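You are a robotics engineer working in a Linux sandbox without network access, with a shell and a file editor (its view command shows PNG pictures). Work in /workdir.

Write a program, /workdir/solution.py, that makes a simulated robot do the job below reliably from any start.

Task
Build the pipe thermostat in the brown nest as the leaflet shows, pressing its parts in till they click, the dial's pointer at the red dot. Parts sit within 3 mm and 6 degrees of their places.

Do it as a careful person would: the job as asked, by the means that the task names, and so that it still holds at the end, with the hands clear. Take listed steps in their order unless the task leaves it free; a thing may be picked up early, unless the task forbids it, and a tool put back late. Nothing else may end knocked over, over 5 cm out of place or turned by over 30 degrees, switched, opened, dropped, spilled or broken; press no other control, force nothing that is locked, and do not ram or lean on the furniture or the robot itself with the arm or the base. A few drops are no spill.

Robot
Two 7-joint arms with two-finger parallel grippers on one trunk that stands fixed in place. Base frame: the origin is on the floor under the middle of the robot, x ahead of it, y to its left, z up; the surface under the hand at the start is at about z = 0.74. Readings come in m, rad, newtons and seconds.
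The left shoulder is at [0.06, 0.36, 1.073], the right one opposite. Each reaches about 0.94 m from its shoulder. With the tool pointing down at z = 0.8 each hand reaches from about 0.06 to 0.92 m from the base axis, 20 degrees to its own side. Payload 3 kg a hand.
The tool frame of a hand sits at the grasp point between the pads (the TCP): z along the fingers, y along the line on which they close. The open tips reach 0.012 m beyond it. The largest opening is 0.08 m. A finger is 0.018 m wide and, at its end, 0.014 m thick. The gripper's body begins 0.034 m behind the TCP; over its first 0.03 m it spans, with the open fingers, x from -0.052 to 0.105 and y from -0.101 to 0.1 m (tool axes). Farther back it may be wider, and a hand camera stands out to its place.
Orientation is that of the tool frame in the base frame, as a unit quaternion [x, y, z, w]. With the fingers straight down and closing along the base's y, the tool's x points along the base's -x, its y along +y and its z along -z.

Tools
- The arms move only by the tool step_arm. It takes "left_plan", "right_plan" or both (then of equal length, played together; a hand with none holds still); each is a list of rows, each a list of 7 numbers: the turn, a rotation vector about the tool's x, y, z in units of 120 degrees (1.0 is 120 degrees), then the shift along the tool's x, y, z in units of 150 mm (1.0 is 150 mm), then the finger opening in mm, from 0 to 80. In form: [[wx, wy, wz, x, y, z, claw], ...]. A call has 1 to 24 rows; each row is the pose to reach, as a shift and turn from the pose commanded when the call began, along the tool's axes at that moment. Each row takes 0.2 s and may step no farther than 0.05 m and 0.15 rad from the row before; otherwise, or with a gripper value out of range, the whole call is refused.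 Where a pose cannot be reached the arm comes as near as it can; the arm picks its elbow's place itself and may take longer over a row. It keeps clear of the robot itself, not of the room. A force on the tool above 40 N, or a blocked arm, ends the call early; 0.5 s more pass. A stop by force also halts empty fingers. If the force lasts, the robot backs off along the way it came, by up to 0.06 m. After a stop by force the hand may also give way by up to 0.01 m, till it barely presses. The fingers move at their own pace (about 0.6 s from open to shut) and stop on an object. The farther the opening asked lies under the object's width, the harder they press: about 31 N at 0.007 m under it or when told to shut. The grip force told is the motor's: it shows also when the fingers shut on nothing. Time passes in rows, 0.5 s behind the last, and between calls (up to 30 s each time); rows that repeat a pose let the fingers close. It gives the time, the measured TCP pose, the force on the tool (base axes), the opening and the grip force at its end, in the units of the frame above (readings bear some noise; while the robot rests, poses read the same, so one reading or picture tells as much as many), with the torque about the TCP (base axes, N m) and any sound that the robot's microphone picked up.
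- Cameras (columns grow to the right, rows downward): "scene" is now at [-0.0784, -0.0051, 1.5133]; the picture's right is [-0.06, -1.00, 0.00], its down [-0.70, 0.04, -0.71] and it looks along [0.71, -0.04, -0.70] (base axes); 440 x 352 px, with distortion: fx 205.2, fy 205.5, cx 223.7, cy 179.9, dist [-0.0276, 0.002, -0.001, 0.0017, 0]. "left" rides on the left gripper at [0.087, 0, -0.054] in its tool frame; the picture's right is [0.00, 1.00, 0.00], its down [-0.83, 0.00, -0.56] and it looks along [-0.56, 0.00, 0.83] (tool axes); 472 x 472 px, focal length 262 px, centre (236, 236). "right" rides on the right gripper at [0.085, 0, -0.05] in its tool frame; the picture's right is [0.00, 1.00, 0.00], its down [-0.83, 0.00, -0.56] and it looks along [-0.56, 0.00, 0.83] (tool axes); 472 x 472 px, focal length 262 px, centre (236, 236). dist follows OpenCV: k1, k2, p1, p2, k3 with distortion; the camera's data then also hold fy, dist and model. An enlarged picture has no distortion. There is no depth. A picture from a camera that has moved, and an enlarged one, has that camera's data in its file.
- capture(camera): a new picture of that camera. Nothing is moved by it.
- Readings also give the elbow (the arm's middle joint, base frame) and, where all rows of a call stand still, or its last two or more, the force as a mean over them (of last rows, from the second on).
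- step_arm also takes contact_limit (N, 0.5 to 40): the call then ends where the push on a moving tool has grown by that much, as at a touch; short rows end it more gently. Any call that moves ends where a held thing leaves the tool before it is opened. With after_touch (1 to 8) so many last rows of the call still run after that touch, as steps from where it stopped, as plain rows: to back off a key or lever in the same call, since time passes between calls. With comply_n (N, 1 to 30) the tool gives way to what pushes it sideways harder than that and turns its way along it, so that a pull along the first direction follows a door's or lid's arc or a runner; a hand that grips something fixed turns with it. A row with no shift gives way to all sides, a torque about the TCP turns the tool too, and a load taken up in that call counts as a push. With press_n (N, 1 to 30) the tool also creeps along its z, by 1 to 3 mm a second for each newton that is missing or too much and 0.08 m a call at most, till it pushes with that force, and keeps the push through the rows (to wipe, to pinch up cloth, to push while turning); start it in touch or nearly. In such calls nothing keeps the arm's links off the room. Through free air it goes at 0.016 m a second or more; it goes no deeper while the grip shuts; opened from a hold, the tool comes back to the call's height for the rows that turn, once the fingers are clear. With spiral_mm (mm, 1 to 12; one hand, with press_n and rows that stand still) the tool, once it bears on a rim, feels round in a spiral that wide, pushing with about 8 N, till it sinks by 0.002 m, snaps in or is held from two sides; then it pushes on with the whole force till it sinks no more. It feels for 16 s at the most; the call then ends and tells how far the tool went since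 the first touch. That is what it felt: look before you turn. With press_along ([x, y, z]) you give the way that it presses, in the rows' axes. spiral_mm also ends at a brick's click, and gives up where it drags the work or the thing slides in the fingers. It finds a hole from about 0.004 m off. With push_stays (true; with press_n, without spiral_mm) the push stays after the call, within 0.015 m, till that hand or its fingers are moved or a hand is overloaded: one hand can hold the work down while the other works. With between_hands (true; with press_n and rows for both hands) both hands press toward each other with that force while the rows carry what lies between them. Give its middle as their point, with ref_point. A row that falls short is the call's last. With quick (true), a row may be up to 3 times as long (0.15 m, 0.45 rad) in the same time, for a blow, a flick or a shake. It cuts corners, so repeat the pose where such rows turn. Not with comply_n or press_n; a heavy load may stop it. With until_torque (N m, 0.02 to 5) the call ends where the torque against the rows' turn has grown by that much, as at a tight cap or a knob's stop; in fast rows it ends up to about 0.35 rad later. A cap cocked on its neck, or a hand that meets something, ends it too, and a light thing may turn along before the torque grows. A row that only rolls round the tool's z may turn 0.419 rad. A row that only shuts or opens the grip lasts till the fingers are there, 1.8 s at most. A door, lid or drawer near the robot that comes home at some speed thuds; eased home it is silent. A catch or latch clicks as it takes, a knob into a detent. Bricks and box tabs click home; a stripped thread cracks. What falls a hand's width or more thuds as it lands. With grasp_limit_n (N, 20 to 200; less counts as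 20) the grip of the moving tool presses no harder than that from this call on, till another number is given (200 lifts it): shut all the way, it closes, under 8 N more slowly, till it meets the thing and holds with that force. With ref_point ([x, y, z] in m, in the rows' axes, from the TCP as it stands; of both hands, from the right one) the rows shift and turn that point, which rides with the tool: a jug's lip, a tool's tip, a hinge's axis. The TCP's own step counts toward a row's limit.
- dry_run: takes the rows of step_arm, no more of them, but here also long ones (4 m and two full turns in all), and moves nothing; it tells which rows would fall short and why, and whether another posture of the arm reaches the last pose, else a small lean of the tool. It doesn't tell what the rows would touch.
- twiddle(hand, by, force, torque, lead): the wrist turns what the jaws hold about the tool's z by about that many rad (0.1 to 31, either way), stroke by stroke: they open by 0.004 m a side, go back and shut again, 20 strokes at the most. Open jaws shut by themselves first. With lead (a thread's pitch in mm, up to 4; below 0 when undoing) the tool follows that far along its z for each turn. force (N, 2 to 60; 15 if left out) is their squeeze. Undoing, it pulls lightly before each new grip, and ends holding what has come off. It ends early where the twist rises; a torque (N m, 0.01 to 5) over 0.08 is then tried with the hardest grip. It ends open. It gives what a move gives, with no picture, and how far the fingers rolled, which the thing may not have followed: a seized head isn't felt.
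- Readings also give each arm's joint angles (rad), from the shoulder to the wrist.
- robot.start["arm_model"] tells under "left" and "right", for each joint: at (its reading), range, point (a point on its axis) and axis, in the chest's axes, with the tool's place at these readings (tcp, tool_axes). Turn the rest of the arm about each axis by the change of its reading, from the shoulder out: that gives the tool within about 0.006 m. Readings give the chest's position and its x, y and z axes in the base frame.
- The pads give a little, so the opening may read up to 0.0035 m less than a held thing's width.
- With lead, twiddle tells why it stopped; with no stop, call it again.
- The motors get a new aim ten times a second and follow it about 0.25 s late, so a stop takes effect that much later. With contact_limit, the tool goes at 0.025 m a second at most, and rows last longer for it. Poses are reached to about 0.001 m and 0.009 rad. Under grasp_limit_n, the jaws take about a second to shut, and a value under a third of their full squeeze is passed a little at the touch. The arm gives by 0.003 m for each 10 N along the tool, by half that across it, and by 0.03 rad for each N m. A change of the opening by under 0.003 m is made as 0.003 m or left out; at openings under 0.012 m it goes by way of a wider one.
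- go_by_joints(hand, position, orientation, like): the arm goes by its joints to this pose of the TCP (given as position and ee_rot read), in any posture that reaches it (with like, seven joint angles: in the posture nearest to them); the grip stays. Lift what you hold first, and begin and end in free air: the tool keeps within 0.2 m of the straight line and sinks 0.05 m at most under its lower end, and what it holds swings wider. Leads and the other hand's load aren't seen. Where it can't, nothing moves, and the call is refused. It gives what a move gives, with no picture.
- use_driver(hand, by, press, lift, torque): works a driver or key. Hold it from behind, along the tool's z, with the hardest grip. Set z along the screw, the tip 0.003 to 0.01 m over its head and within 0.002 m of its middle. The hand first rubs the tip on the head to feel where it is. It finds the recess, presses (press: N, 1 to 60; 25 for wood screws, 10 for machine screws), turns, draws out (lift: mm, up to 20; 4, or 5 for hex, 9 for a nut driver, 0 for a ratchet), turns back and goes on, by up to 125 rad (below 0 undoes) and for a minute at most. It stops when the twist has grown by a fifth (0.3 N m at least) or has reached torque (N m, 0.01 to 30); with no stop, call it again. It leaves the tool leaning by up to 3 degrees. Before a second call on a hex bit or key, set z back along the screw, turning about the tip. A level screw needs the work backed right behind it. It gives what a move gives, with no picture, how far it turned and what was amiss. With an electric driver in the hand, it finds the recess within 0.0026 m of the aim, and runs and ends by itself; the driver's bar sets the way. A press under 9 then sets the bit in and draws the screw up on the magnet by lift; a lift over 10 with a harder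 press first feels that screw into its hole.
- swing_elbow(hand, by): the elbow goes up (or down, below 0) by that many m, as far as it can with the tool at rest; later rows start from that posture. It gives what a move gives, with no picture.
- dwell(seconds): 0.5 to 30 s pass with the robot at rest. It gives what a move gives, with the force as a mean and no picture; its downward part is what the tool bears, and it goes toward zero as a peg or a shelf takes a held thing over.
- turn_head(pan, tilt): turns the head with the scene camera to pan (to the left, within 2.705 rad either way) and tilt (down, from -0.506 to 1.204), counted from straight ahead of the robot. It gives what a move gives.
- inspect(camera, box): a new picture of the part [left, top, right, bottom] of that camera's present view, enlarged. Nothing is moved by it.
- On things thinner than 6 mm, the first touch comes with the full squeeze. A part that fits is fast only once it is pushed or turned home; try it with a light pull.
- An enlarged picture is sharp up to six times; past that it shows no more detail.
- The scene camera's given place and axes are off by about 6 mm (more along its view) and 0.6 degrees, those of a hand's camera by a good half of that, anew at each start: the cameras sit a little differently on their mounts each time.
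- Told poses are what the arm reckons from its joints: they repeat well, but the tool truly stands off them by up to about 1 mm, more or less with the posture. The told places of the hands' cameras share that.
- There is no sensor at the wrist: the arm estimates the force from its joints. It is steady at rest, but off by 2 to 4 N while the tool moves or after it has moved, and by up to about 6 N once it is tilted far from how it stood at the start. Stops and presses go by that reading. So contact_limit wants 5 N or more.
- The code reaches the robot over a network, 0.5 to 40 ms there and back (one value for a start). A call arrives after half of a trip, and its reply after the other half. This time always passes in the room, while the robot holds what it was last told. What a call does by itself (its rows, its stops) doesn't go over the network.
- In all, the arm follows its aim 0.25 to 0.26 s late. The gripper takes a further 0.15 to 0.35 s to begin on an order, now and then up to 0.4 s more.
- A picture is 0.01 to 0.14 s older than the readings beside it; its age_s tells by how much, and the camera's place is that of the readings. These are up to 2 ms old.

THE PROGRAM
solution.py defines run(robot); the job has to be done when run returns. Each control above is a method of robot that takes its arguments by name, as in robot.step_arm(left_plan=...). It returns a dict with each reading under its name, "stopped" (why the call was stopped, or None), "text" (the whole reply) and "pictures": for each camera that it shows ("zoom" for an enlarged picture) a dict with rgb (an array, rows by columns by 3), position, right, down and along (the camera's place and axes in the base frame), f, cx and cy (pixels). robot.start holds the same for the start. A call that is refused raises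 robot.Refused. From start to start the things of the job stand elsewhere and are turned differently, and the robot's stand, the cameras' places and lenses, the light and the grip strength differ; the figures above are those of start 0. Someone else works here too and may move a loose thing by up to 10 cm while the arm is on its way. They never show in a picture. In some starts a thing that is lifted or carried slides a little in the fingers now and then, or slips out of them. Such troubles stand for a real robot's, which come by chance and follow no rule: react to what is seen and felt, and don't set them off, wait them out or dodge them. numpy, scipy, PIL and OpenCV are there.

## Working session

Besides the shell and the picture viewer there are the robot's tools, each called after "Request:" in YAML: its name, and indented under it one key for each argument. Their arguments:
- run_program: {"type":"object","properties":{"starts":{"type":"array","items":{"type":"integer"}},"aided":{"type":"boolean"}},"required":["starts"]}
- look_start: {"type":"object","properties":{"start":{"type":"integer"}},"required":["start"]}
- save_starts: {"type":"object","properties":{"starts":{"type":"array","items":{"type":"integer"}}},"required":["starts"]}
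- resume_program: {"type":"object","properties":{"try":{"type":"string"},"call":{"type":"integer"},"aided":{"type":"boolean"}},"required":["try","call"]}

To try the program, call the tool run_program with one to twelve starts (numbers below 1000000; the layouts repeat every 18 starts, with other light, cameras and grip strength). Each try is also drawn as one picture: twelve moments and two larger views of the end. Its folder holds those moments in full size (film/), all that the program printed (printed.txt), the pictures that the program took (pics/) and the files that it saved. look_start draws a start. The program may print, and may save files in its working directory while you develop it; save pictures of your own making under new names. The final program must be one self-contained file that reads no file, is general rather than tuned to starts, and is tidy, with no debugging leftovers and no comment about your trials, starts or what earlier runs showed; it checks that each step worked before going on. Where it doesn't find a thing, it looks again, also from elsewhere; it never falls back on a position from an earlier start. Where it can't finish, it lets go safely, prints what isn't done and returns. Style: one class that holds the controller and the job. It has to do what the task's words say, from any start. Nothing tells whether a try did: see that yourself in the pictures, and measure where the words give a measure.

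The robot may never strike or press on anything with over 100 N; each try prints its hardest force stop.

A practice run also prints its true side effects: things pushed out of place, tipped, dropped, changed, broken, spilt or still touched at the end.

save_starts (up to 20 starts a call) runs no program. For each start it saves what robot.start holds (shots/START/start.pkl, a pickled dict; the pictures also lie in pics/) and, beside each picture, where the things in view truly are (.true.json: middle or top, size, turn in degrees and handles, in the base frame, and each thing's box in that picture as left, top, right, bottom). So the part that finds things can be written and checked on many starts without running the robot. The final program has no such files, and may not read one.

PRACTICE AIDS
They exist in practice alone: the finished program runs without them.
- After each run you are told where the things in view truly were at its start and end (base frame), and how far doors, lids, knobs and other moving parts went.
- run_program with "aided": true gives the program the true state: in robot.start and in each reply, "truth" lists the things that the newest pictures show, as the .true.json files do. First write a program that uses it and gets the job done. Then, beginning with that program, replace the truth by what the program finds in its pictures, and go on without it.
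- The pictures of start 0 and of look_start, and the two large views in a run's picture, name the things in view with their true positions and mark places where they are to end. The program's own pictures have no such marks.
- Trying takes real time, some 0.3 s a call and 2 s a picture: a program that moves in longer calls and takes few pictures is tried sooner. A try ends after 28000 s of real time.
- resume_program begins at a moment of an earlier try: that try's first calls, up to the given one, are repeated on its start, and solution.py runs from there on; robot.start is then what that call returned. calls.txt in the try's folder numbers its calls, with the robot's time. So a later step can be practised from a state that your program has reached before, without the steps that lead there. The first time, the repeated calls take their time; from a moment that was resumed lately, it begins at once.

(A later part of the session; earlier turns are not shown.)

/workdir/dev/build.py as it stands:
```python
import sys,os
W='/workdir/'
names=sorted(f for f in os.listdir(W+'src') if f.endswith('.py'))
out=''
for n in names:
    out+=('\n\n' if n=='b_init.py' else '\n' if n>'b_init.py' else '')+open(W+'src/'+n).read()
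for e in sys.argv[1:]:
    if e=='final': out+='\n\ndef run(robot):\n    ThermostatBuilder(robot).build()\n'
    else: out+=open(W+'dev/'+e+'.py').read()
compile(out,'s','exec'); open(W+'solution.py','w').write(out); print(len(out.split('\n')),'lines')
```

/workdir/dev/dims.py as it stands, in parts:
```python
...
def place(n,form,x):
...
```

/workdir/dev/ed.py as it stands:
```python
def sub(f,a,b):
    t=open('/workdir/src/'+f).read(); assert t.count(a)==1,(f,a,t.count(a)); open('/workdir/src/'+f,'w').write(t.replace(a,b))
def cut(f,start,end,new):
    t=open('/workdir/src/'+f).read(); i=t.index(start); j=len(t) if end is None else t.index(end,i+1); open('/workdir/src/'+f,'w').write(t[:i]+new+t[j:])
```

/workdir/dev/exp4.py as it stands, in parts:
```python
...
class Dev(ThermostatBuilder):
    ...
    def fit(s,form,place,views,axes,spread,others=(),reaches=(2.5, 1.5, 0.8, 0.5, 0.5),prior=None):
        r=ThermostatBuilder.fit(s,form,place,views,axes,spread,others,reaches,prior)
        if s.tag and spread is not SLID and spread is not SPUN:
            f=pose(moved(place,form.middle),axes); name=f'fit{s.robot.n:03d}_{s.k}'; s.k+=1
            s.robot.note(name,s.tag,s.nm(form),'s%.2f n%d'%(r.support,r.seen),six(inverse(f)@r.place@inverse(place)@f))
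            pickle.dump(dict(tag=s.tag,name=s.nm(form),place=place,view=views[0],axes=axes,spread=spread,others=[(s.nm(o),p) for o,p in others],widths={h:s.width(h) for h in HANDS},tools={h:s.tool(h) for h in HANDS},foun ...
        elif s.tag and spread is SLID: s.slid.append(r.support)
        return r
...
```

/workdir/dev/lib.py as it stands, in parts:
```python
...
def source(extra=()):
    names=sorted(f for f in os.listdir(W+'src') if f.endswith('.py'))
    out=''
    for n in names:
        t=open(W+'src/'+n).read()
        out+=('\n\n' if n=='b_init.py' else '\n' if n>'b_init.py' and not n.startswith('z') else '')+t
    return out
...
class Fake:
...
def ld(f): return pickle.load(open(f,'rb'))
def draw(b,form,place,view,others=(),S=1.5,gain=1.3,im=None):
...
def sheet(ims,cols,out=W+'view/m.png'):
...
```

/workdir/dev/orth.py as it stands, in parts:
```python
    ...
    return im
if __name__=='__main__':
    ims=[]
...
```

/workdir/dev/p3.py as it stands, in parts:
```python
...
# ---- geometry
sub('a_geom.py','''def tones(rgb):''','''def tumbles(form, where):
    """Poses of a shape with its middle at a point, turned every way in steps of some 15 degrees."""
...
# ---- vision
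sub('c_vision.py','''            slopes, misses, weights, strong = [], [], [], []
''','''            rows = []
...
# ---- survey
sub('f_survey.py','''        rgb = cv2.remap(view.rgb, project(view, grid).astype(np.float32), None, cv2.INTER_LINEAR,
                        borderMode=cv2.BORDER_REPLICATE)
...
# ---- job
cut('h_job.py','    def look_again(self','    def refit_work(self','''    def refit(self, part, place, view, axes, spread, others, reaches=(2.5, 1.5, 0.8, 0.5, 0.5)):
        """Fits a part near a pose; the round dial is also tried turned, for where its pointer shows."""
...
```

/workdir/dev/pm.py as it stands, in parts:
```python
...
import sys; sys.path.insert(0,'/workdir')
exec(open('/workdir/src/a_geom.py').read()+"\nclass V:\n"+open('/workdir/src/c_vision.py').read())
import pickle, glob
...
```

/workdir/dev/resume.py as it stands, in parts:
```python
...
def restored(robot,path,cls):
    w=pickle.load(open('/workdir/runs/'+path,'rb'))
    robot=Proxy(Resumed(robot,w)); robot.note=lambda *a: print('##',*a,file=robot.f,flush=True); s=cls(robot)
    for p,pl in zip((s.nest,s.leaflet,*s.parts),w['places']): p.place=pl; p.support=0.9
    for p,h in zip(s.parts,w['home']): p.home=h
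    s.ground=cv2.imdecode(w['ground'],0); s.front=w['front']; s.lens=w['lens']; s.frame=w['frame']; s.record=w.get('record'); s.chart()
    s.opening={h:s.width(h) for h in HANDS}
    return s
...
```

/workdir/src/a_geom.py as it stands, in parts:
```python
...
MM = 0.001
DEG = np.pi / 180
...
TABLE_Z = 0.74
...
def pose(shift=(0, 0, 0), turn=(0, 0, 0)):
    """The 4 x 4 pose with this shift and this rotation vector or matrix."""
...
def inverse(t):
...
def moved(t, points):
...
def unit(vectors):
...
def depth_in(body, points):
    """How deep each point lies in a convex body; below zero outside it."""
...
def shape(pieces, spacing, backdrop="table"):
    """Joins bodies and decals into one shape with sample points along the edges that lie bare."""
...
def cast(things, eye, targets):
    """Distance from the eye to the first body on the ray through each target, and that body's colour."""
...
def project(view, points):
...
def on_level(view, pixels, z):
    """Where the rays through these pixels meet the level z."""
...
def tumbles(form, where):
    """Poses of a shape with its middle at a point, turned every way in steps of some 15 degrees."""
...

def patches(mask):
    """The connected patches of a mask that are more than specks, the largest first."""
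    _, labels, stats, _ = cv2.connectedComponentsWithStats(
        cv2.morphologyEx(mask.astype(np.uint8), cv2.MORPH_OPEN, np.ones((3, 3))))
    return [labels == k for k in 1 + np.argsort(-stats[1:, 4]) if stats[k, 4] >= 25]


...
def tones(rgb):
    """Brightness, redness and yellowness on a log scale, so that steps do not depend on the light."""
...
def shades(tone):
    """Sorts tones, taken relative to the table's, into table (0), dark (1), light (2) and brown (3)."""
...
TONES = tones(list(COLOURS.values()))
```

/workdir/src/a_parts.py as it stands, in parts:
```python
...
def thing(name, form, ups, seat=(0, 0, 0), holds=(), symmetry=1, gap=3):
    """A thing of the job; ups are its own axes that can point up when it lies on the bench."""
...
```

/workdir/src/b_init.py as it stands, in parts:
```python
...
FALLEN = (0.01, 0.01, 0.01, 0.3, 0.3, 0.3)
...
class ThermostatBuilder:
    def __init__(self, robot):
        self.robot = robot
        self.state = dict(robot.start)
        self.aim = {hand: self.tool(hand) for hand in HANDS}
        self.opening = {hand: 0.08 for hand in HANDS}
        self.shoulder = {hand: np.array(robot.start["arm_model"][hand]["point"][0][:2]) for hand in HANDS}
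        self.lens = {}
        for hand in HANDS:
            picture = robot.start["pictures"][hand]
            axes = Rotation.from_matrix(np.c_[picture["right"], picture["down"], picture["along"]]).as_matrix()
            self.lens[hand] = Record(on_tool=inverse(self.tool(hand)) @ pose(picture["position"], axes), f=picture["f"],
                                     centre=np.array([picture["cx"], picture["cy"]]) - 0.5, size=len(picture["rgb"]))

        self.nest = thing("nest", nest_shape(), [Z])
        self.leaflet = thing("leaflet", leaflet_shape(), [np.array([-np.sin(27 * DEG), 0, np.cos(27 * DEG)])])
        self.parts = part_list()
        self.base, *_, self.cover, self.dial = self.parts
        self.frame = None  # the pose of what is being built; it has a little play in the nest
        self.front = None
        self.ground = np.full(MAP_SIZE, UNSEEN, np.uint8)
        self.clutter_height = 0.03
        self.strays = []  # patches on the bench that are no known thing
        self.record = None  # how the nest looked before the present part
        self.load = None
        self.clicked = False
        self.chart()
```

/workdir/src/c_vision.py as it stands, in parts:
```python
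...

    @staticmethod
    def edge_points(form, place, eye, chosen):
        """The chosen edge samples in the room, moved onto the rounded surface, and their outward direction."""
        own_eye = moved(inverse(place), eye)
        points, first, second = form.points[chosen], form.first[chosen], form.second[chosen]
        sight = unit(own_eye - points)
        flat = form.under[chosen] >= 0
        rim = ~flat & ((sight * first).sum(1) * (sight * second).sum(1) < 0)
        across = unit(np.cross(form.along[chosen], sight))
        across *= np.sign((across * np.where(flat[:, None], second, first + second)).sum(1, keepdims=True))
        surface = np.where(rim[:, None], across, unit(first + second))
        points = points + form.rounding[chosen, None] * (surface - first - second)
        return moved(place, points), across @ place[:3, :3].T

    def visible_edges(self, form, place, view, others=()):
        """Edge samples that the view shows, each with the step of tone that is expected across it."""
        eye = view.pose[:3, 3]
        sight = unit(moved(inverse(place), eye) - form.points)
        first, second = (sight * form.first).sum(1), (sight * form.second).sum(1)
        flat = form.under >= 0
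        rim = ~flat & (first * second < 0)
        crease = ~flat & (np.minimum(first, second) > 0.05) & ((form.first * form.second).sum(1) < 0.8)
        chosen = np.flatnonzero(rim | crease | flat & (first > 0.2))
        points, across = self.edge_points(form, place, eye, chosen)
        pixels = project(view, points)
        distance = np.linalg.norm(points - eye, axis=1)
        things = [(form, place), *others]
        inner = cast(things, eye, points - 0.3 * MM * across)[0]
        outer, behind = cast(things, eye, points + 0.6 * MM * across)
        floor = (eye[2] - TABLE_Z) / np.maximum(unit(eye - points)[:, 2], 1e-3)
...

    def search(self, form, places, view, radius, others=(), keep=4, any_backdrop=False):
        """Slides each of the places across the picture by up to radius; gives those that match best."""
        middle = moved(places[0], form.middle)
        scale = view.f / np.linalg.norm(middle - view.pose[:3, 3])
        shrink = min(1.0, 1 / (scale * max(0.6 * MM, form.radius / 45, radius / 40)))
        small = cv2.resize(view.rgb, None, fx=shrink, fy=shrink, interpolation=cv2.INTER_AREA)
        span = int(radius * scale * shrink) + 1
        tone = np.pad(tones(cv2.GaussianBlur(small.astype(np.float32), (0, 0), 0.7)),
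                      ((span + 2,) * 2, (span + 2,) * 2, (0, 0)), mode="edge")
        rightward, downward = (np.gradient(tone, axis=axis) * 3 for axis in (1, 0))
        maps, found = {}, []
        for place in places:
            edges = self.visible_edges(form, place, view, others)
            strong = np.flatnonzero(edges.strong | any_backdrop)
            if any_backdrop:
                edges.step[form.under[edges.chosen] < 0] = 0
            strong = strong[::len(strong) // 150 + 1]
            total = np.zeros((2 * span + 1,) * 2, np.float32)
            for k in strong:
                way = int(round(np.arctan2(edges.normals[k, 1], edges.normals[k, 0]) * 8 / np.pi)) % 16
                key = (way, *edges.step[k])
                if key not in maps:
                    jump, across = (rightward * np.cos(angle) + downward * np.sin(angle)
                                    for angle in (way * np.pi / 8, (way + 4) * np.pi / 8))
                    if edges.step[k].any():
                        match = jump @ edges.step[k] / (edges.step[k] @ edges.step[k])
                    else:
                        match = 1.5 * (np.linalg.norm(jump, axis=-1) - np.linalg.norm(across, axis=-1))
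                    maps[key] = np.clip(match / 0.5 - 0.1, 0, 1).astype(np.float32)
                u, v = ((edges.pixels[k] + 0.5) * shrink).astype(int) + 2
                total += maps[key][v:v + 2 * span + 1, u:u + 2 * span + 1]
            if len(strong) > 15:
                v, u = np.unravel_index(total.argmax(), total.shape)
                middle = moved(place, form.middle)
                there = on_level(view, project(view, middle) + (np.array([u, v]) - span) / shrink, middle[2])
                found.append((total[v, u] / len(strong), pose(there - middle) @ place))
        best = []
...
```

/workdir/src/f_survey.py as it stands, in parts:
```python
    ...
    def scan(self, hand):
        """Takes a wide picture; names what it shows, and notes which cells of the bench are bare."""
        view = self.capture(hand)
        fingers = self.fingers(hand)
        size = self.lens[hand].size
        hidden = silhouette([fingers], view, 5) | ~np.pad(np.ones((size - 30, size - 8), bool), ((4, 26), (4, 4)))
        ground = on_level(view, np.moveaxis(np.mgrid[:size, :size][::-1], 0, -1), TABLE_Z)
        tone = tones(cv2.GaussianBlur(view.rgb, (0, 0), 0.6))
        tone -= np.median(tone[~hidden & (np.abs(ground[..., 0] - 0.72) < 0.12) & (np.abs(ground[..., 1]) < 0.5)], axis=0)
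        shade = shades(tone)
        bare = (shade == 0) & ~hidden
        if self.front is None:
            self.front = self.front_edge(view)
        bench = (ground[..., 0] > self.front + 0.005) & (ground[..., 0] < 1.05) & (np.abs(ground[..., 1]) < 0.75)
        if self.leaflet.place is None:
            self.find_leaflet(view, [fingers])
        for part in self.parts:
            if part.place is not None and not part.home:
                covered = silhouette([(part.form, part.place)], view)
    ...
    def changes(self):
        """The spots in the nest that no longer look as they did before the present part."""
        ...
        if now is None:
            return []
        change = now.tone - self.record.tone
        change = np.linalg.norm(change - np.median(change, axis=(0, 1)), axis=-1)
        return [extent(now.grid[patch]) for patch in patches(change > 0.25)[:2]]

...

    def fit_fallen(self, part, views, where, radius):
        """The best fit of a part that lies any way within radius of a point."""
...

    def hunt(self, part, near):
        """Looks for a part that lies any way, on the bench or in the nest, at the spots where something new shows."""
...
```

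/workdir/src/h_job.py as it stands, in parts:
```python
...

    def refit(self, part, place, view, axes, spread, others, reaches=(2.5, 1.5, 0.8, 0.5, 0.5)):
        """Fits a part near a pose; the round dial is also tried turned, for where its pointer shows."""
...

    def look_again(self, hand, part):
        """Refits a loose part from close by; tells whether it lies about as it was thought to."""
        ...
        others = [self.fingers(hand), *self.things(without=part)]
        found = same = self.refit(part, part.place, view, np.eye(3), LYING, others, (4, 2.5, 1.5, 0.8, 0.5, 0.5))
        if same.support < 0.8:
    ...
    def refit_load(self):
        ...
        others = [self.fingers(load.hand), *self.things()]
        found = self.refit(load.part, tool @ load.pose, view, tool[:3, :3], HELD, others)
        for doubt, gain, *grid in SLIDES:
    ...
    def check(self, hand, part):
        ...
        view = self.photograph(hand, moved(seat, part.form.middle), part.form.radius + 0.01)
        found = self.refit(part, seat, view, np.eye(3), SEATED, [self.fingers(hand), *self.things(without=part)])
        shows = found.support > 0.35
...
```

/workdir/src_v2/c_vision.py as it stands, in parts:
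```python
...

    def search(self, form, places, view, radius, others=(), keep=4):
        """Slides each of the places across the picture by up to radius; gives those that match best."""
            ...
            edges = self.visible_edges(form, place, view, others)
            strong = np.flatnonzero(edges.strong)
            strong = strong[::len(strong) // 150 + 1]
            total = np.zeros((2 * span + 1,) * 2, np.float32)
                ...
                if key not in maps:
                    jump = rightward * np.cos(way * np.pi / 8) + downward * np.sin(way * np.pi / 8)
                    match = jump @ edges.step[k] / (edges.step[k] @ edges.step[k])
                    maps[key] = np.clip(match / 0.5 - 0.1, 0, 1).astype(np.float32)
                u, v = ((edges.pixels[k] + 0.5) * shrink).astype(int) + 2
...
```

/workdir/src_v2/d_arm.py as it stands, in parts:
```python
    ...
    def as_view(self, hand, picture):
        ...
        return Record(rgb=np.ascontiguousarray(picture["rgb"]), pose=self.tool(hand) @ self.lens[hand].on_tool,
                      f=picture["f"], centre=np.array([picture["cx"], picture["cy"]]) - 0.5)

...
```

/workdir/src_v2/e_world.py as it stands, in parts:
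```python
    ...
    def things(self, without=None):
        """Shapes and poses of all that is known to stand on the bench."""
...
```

View /workdir/view/m.png

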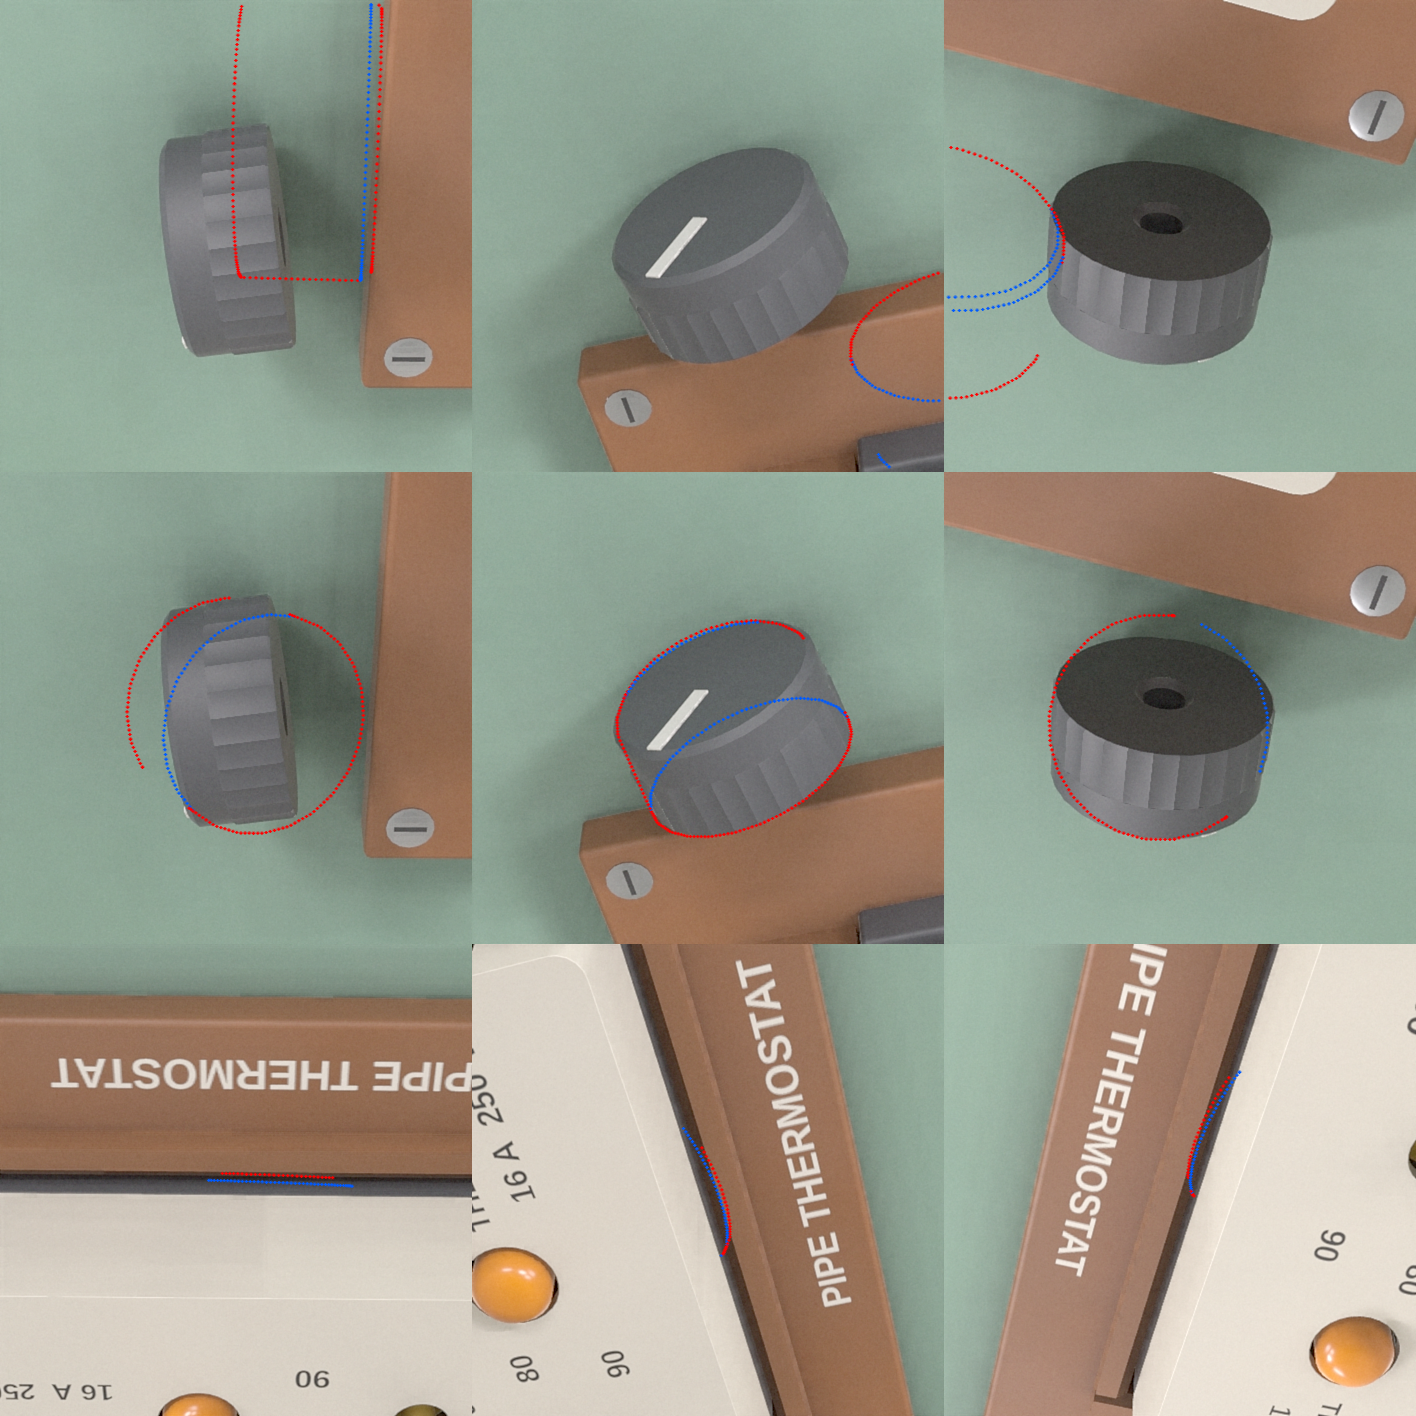

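```bash
cd /workdir/dev; cat > p4.py <<'E'
from ed import *
# plain search again
sub('c_vision.py','def search(self, form, places, view, radius, others=(), keep=4, any_backdrop=False):','def search(self, form, places, view, radius, others=(), keep=4):')
sub('c_vision.py','''            strong = np.flatnonzero(edges.strong | any_backdrop)
            if any_backdrop:
                edges.step[form.under[edges.chosen] < 0] = 0
''','''            strong = np.flatnonzero(edges.strong)
''')
cut('c_vision.py','                    jump, across = (rightward','                    maps[key] =','''                    jump = rightward * np.cos(way * np.pi / 8) + downward * np.sin(way * np.pi / 8)
                    match = jump @ edges.step[k] / (edges.step[k] @ edges.step[k])
''')
open('/workdir/src/c_vision.py','a').write('''
    @staticmethod
    def likeness(view, others):
        """A coarse view that tells for each colour how much better it explains a pixel than the known things do."""
        small = cv2.resize(view.rgb, None, fx=0.25, fy=0.25, interpolation=cv2.INTER_AREA)
        coarse = Record(pose=view.pose, f=view.f / 4, centre=(view.centre + 0.5) / 4 + 0.5)
        pixels = np.moveaxis(np.mgrid[1:len(small) + 1, 1:len(small) + 1][::-1], 0, -1)
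        depth, colour = cast(others, view.pose[:3, 3], on_level(coarse, pixels, TABLE_Z).reshape(-1, 3))
        misfit = np.linalg.norm((tones(small) - view.tint - TONES[:, None, None]) / (0.45, 0.25, 0.2), axis=-1).clip(1, 3)
        gain = np.take_along_axis(misfit, colour.reshape(1, len(small), -1), 0) - misfit
        coarse.gain, coarse.depth = np.pad(gain, ((0, 0), (1, 1), (1, 1))), np.pad(depth.reshape(len(small), -1), 1)
        return coarse

    @staticmethod
    def overlap(form, place, coarse_views, shifts):
        """The place shifted to where the shape's colours explain the most, and that gain as an area."""
        middle, pitch = moved(place, form.middle), form.radius / 8
        total = np.zeros(len(shifts))
        for view in coarse_views:
            eye = view.pose[:3, 3]
            targets = middle + pitch * lattice(8, 8, 0) @ view.pose[:3, :3].T
            depth, colour = cast([(form, place)], eye, targets)
            hit = np.isfinite(depth)
            points = eye + unit(targets[hit] - eye) * depth[hit, None] + shifts[:, None]
            u, v = np.moveaxis(project(view, points).round().clip(0, len(view.depth) - 1).astype(int), -1, 0)
            shown = (np.linalg.norm(points - eye, axis=-1) < view.depth[v, u] + pitch) & (points[..., 2] > TABLE_Z - pitch)
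            total += (view.gain[colour[hit], v, u] * shown).sum(1) * pitch ** 2
        return Record(place=pose(shifts[total.argmax()]) @ place, gain=total.max() / len(coarse_views))
''')
sub('a_geom.py','def patches(mask):','''def lattice(*counts):
    """All points with whole coordinates of up to these counts either way."""
    return np.moveaxis(np.mgrid[tuple(slice(-count, count + 1) for count in counts)], 0, -1).reshape(-1, len(counts))


def patches(mask):''')
sub('b_init.py',"size=len(picture[\"rgb\"]))","size=len(picture[\"rgb\"]),\n                                     tint=np.zeros(3))")
sub('d_arm.py','''f=picture["f"], centre=np.array([picture["cx"], picture["cy"]]) - 0.5)''','''f=picture["f"], centre=np.array([picture["cx"], picture["cy"]]) - 0.5, tint=self.lens[hand].tint)''')
sub('f_survey.py','''        tone -= np.median(tone[~hidden & (np.abs(ground[..., 0] - 0.72) < 0.12) & (np.abs(ground[..., 1]) < 0.5)], axis=0)
        shade = shades(tone)
''','''        table = np.median(tone[~hidden & (np.abs(ground[..., 0] - 0.72) < 0.12) & (np.abs(ground[..., 1]) < 0.5)], axis=0)
        self.lens[hand].tint = table - TONES[0]
        shade = shades(tone - table)
''')
cut('f_survey.py','    def fit_fallen','    def hunt','''    def fallen_guesses(self, part, coarse_views, where, radius):
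        """Unlike poses within radius of a point in which a part's colours explain the views best."""
        form, pitch = part.form, part.form.radius / 8

        def ranked(places, shifts):
            return sorted((self.overlap(form, place, coarse_views, shifts) for place in places), key=lambda fit: -fit.gain)

        wide = lattice(*[int(radius / pitch / 2) + 1] * 2, int(0.015 / pitch) + 1) * 2 * pitch + Z * 0.015
        where = moved(ranked(tumbles(form, where)[::67], wide)[0].place, form.middle)
        axes = slice(2 if part is self.dial or len(part.alike) > 2 else 0, 3)
        guesses = []
        for fit in ranked(tumbles(form, where), lattice(2, 2, 2) * pitch):
            if len(guesses) < 24 and all(np.abs(fit.place - guess)[:3, axes].max() > 0.45 for guess in guesses):
                guesses.append(fit.place)
        nudges = [pose(form.middle, turn) @ pose(-form.middle) for turn in lattice(1, 1, 1) * 7 * DEG]
        return [ranked(guess @ nudges, lattice(2, 2, 2) * pitch / 2)[0].place for guess in guesses]

    def fit_fallen(self, part, views, where, radius):
        """The best fit of a part that lies any way within radius of a point, and is not inside another thing."""
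        form, others = part.form, self.things(without=part)
        coarse_views = [self.likeness(view, others) for view in views]
        best = Record(evidence=0.0)
        for guess in self.fallen_guesses(part, coarse_views, where, radius):
            found = self.fit(form, guess, views, np.eye(3), FALLEN, others, (form.radius / MM / 10, 2.5, 1.5, 1))
            found = self.refit(part, found.place, views, np.eye(3), FALLEN, others, (1.5, 1, 0.8, 0.5, 0.5))
            points = moved(found.place, form.points)
            sunk = [depth_in(body, moved(inverse(place), points)).max() for other, place in others for body in other.bodies]
            found.gain = self.overlap(form, found.place, coarse_views, np.zeros((1, 3))).gain
            found.sunk = max(TABLE_Z - points[:, 2].min(), *sunk)
            if hasattr(self, 'DBG'): self.DBG.append(found)
            if found.sunk < 4 * MM and found.evidence > best.evidence:
                best = found
        return best

''')
sub('h_job.py','def refit(self, part, place, view, axes,','def refit(self, part, place, views, axes,')
t=open('/workdir/src/h_job.py').read()
i=t.index('def refit(self'); j=t.index('def look_again')
t=t[:i]+t[i:j].replace('[view]','views')+t[j:]
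t=t.replace('self.refit(part, part.place, view,','self.refit(part, part.place, [view],').replace('self.refit(load.part, tool @ load.pose, view,','self.refit(load.part, tool @ load.pose, [view],').replace('self.refit(part, seat, view,','self.refit(part, seat, [view],')
open('/workdir/src/h_job.py','w').write(t)
E
python p4.py; grep -n "self.refit(" ../src/*.py
cat > t_hunt.py <<'E'
from lib import *
start=ld(sorted(glob.glob(W+'shots/*/start.pkl'))[0])
B=ThermostatBuilder(Fake(start))
def load(f):
    h=ld(f)
    for p,pl in zip((B.nest,B.leaflet,*B.parts),h['places']): p.place=pl
    h['part']=next(p for p in B.parts if p.name==h['name'])
    if not hasattr(h['views'][0],'tint'):
        t=np.vstack([tones(v.rgb).reshape(-1,3) for v in h['views']]); t=np.median(t[t[:,1]<-0.35],0)-TONES[0]
        for v in h['views']: v.tint=t
    return h
def tell(r,part): return ' '.join(map(str,['e%.0f'%r.evidence,*(['s%.2f n%d'%(r.support,r.seen),'g%.0f sunk%.1f'%(getattr(r,'gain',0)*1e6,getattr(r,'sunk',0)*1e3),np.round(moved(r.place,part.form.middle),3),'up',np.round(r.place[2,:3],2)] if r.evidence else [])]))
if __name__=='__main__':
    ims=[]
    for f in sys.argv[2:]:
        h=load(glob.glob(W+'runs/'+f.replace(':','*/hunt')+'.pkl')[0]); part=h['part']; t=time.time(); B.DBG=[]
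        r=h['found'] if sys.argv[1]=='old' else B.fit_fallen(part,h['views'],h['where'],h['radius'])
        print(f,part.name,tell(r,part),'%.0fs'%(time.time()-t),flush=True)
        order=sorted(range(len(B.DBG)),key=lambda k:-B.DBG[k].evidence)
        for k in order[:int(os.environ.get('N',4))]: print('     ',k,tell(B.DBG[k],part))
        if not r.evidence and B.DBG: r=B.DBG[order[0]]
        S=float(os.environ.get('S',0.7))
        for v in h['views']: ims.append(draw(B,part.form,r.place if r.evidence else np.eye(4),v,B.things(without=part),S=S,gain=1.6))
        ims+=[ims[-1]*0]*(3-len(h['views'])); cv2.putText(ims[-3],f,(4,14),0,0.5,(255,255,0),1)
        g=B.likeness(h['views'][0],B.things(without=part)).gain[part.form.body_colours[0]]
        ims.append(cv2.resize(np.repeat((128+63*g).astype('u1')[...,None],3,2),ims[-1].shape[:2]))
    sheet(ims,int(os.environ.get('C',4)))
E
python t_hunt.py new 025_start44:017 025_start44:074 024_start41:019 024_start41:055
```

```text
../src/f_survey.py:193:            found = self.refit(part, found.place, views, np.eye(3), FALLEN, others, (1.5, 1, 0.8, 0.5, 0.5))
../src/h_job.py:19:        found = same = self.refit(part, part.place, [view], np.eye(3), LYING, others, (4, 2.5, 1.5, 0.8, 0.5, 0.5))
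../src/h_job.py:36:        found = self.refit(load.part, tool @ load.pose, [view], tool[:3, :3], HELD, others)
../src/h_job.py:82:        found = self.refit(part, seat, [view], np.eye(3), SEATED, [self.fingers(hand), *self.things(without=part)])
025_start44:017 dial e236 s0.74 n471 g878 sunk0.2 [ 0.79  -0.124  0.755] up [-0.6   0.8  -0.01] 53s
      2 e236 s0.74 n471 g878 sunk0.2 [ 0.79  -0.124  0.755] up [-0.6   0.8  -0.01]
      1 e234 s0.74 n471 g878 sunk0.2 [ 0.79  -0.124  0.755] up [-0.6   0.8  -0.01]
      11 e234 s0.73 n472 g878 sunk0.2 [ 0.79  -0.124  0.755] up [-0.6   0.8  -0.01]
      7 e232 s0.73 n471 g878 sunk0.2 [ 0.79  -0.124  0.755] up [-0.6   0.8  -0.01]
025_start44:074 dial e0 38s
      2 e67 s0.32 n61 g44 sunk10.5 [ 0.752 -0.     0.746] up [-0.49 -0.85 -0.17]
      23 e66 s0.40 n87 g-76 sunk7.4 [ 0.751 -0.02   0.751] up [ 0.93  0.29 -0.21]
      0 e55 s0.42 n113 g-368 sunk11.6 [ 0.749 -0.007  0.765] up [-0.98 -0.05 -0.18]
      7 e43 s0.36 n62 g-130 sunk11.5 [ 0.75  -0.013  0.756] up [ 0.98 -0.14 -0.16]
024_start41:019 base shell e1303 s0.75 n878 g8745 sunk2.0 [0.781 0.177 0.756] up [0.06 0.24 0.97] 22s
      3 e1303 s0.75 n878 g8745 sunk2.0 [0.781 0.177 0.756] up [0.06 0.24 0.97]
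      12 e448 s0.38 n827 g8828 sunk4.7 [0.781 0.174 0.756] up [0.05 0.01 1.  ]
      0 e103 s0.63 n661 g9273 sunk5.0 [0.781 0.176 0.75 ] up [ 0.06 -0.17 -0.98]
      9 e69 s0.49 n560 g8572 sunk5.0 [0.78  0.175 0.749] up [ 0.06  0.03 -1.  ]
024_start41:055 base shell e1520 s0.84 n880 g8723 sunk1.8 [0.781 0.177 0.756] up [0.06 0.24 0.97] 22s
      3 e1520 s0.84 n880 g8723 sunk1.8 [0.781 0.177 0.756] up [0.06 0.24 0.97]
      2 e408 s0.33 n850 g8336 sunk1.8 [0.791 0.179 0.756] up [-0.06 -0.24  0.97]
      11 e351 s0.34 n842 g8656 sunk5.0 [0.781 0.174 0.756] up [ 0.06 -0.01  1.  ]
      1 e153 s0.71 n660 g9000 sunk5.0 [0.781 0.176 0.751] up [ 0.06 -0.17 -0.98]
```

View /workdir/view/m.png

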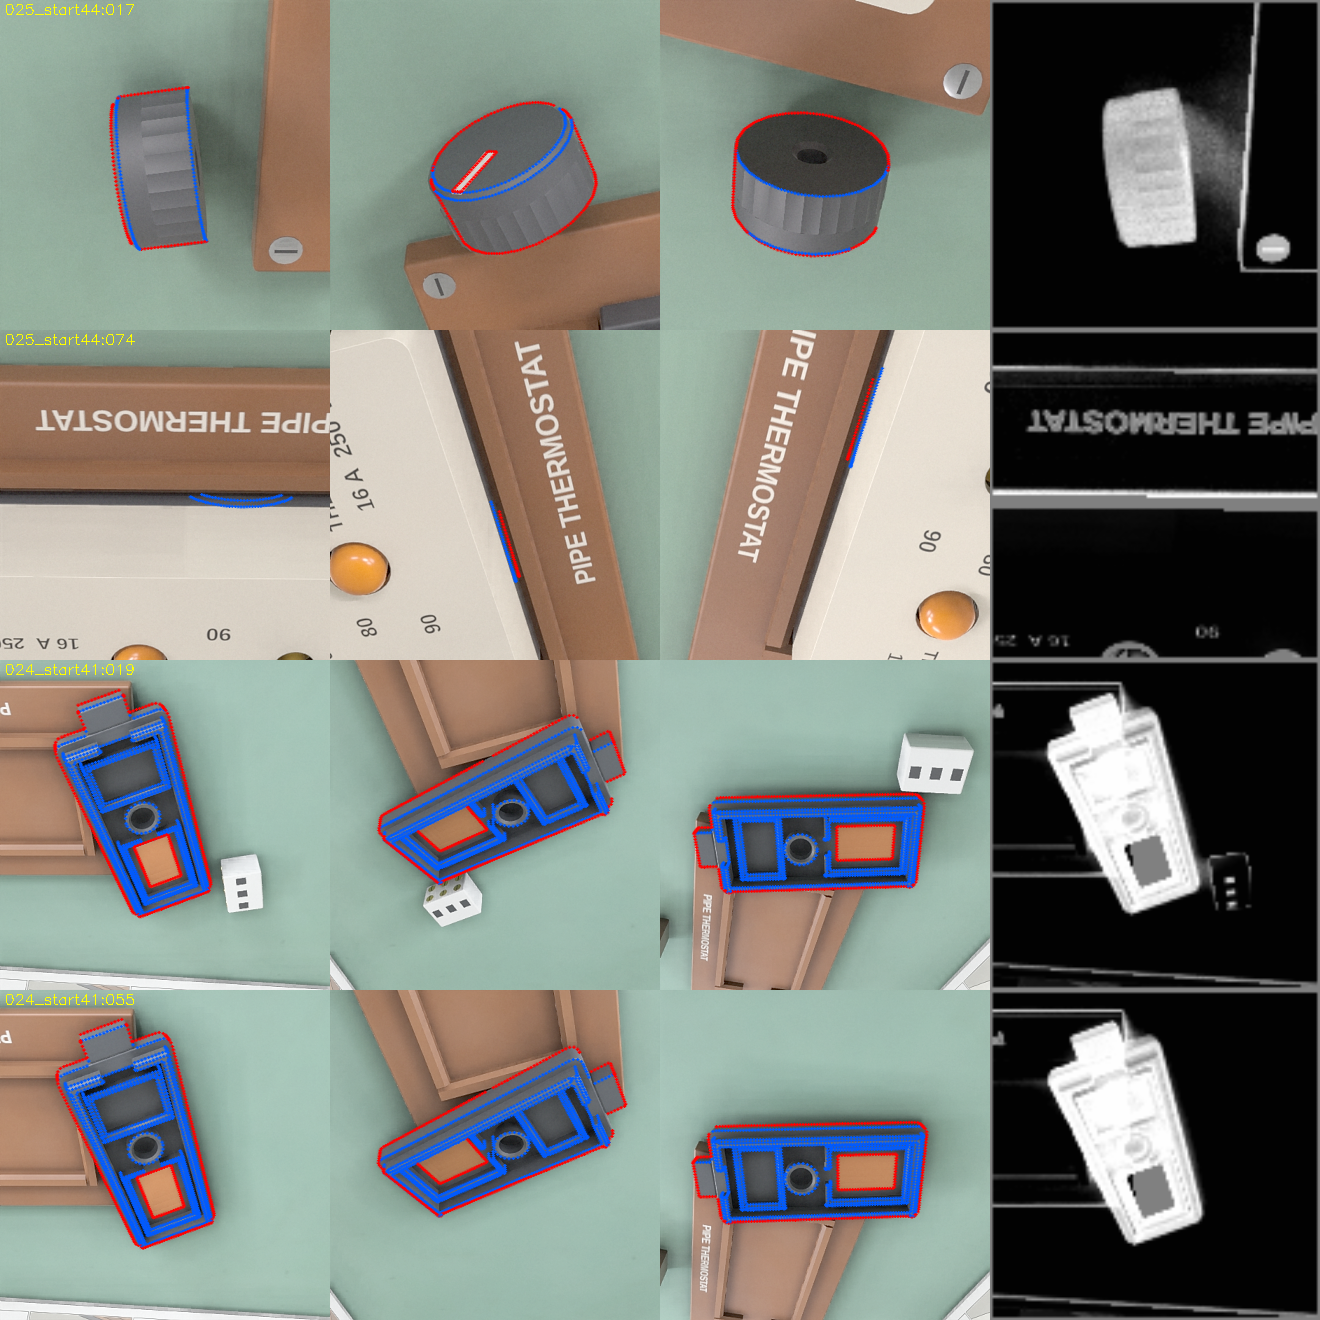

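```bash
cd /workdir/dev; cat > p5.py <<'E'
from ed import *
sub('f_survey.py','''        change = now.tone - self.record.tone
        change = np.linalg.norm(change - np.median(change, axis=(0, 1)), axis=-1)
''','''        tone = now.tone - np.median(now.tone - self.record.tone, axis=(0, 1))
        change = np.min([np.linalg.norm(tone - np.roll(self.record.tone, shift, (0, 1)), axis=-1)
                         for shift in lattice(1, 1)], axis=0)
''')
sub('f_survey.py','''        for fit in ranked(tumbles(form, where), lattice(2, 2, 2) * pitch):
            if len(guesses) < 24 and all(np.abs(fit.place - guess)[:3, axes].max() > 0.45 for guess in guesses):
                guesses.append(fit.place)
''','''        fits = ranked(tumbles(form, where), lattice(2, 2, 2) * pitch)
        for fit in fits:
            if len(guesses) < 24 and fit.gain > 0.6 * fits[0].gain \\
                    and all(np.abs(fit.place - guess)[:3, axes].max() > 0.45 for guess in guesses):
                guesses.append(fit.place)
''')
E
python p5.py; cd ..; sed -i "s/s.record=w.get('record'); s.chart()/s.record=w.get('record'); s.chart()\n    for l in s.lens.values(): l.tint=getattr(l,'tint',np.zeros(3))/" dev/resume.py; python dev/build.py proxy exp4 resume exp6
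```

```text
1676 lines
```

Request:
resume_program:
  try: "022_start44"
  call: 292

```text
start 44: the program ran to its end; ended at 581 s after 66 calls; force stops 0; side effects: pt dial is still touched; picture: runs/026_start44/film.png
truly, at the start (base frame, m): black base shell middle [0.752, 0.2, 0.748], turned -82.0 degrees; brown bimetal switch middle [0.754, 0.378, 0.754], turned 179.0 degrees; white terminal block middle [0.847, 0.119, 0.749], turned 157.0 degrees; orange pilot light middle [0.763, -0.248, 0.746], turned -115.0 degrees; black cable grommet middle [0.674, -0.054, 0.749], turned 118.0 degrees; cream cover middle [0.652, -0.202, 0.754], turned -59.0 degrees; black dial middle [0.783, -0.344, 0.747], turned 19.0 degrees
truly, at the end (base frame, m): black base shell middle [0.77, -0.02, 0.758], turned -90.0 degrees; brown bimetal switch middle [0.77, 0.009, 0.775], turned -90.0 degrees; orange pilot light middle [0.77, -0.025, 0.773], turned -73.0 degrees; black cable grommet middle [0.77, -0.071, 0.769], turned -90.0 degrees; cream cover middle [0.77, -0.015, 0.773], turned -90.0 degrees; black dial middle [0.402, -0.36, 0.992], turned -144.0 degrees; yellow test lead middle [0.669, -0.57, 0.742]
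home 1111110 223s
```

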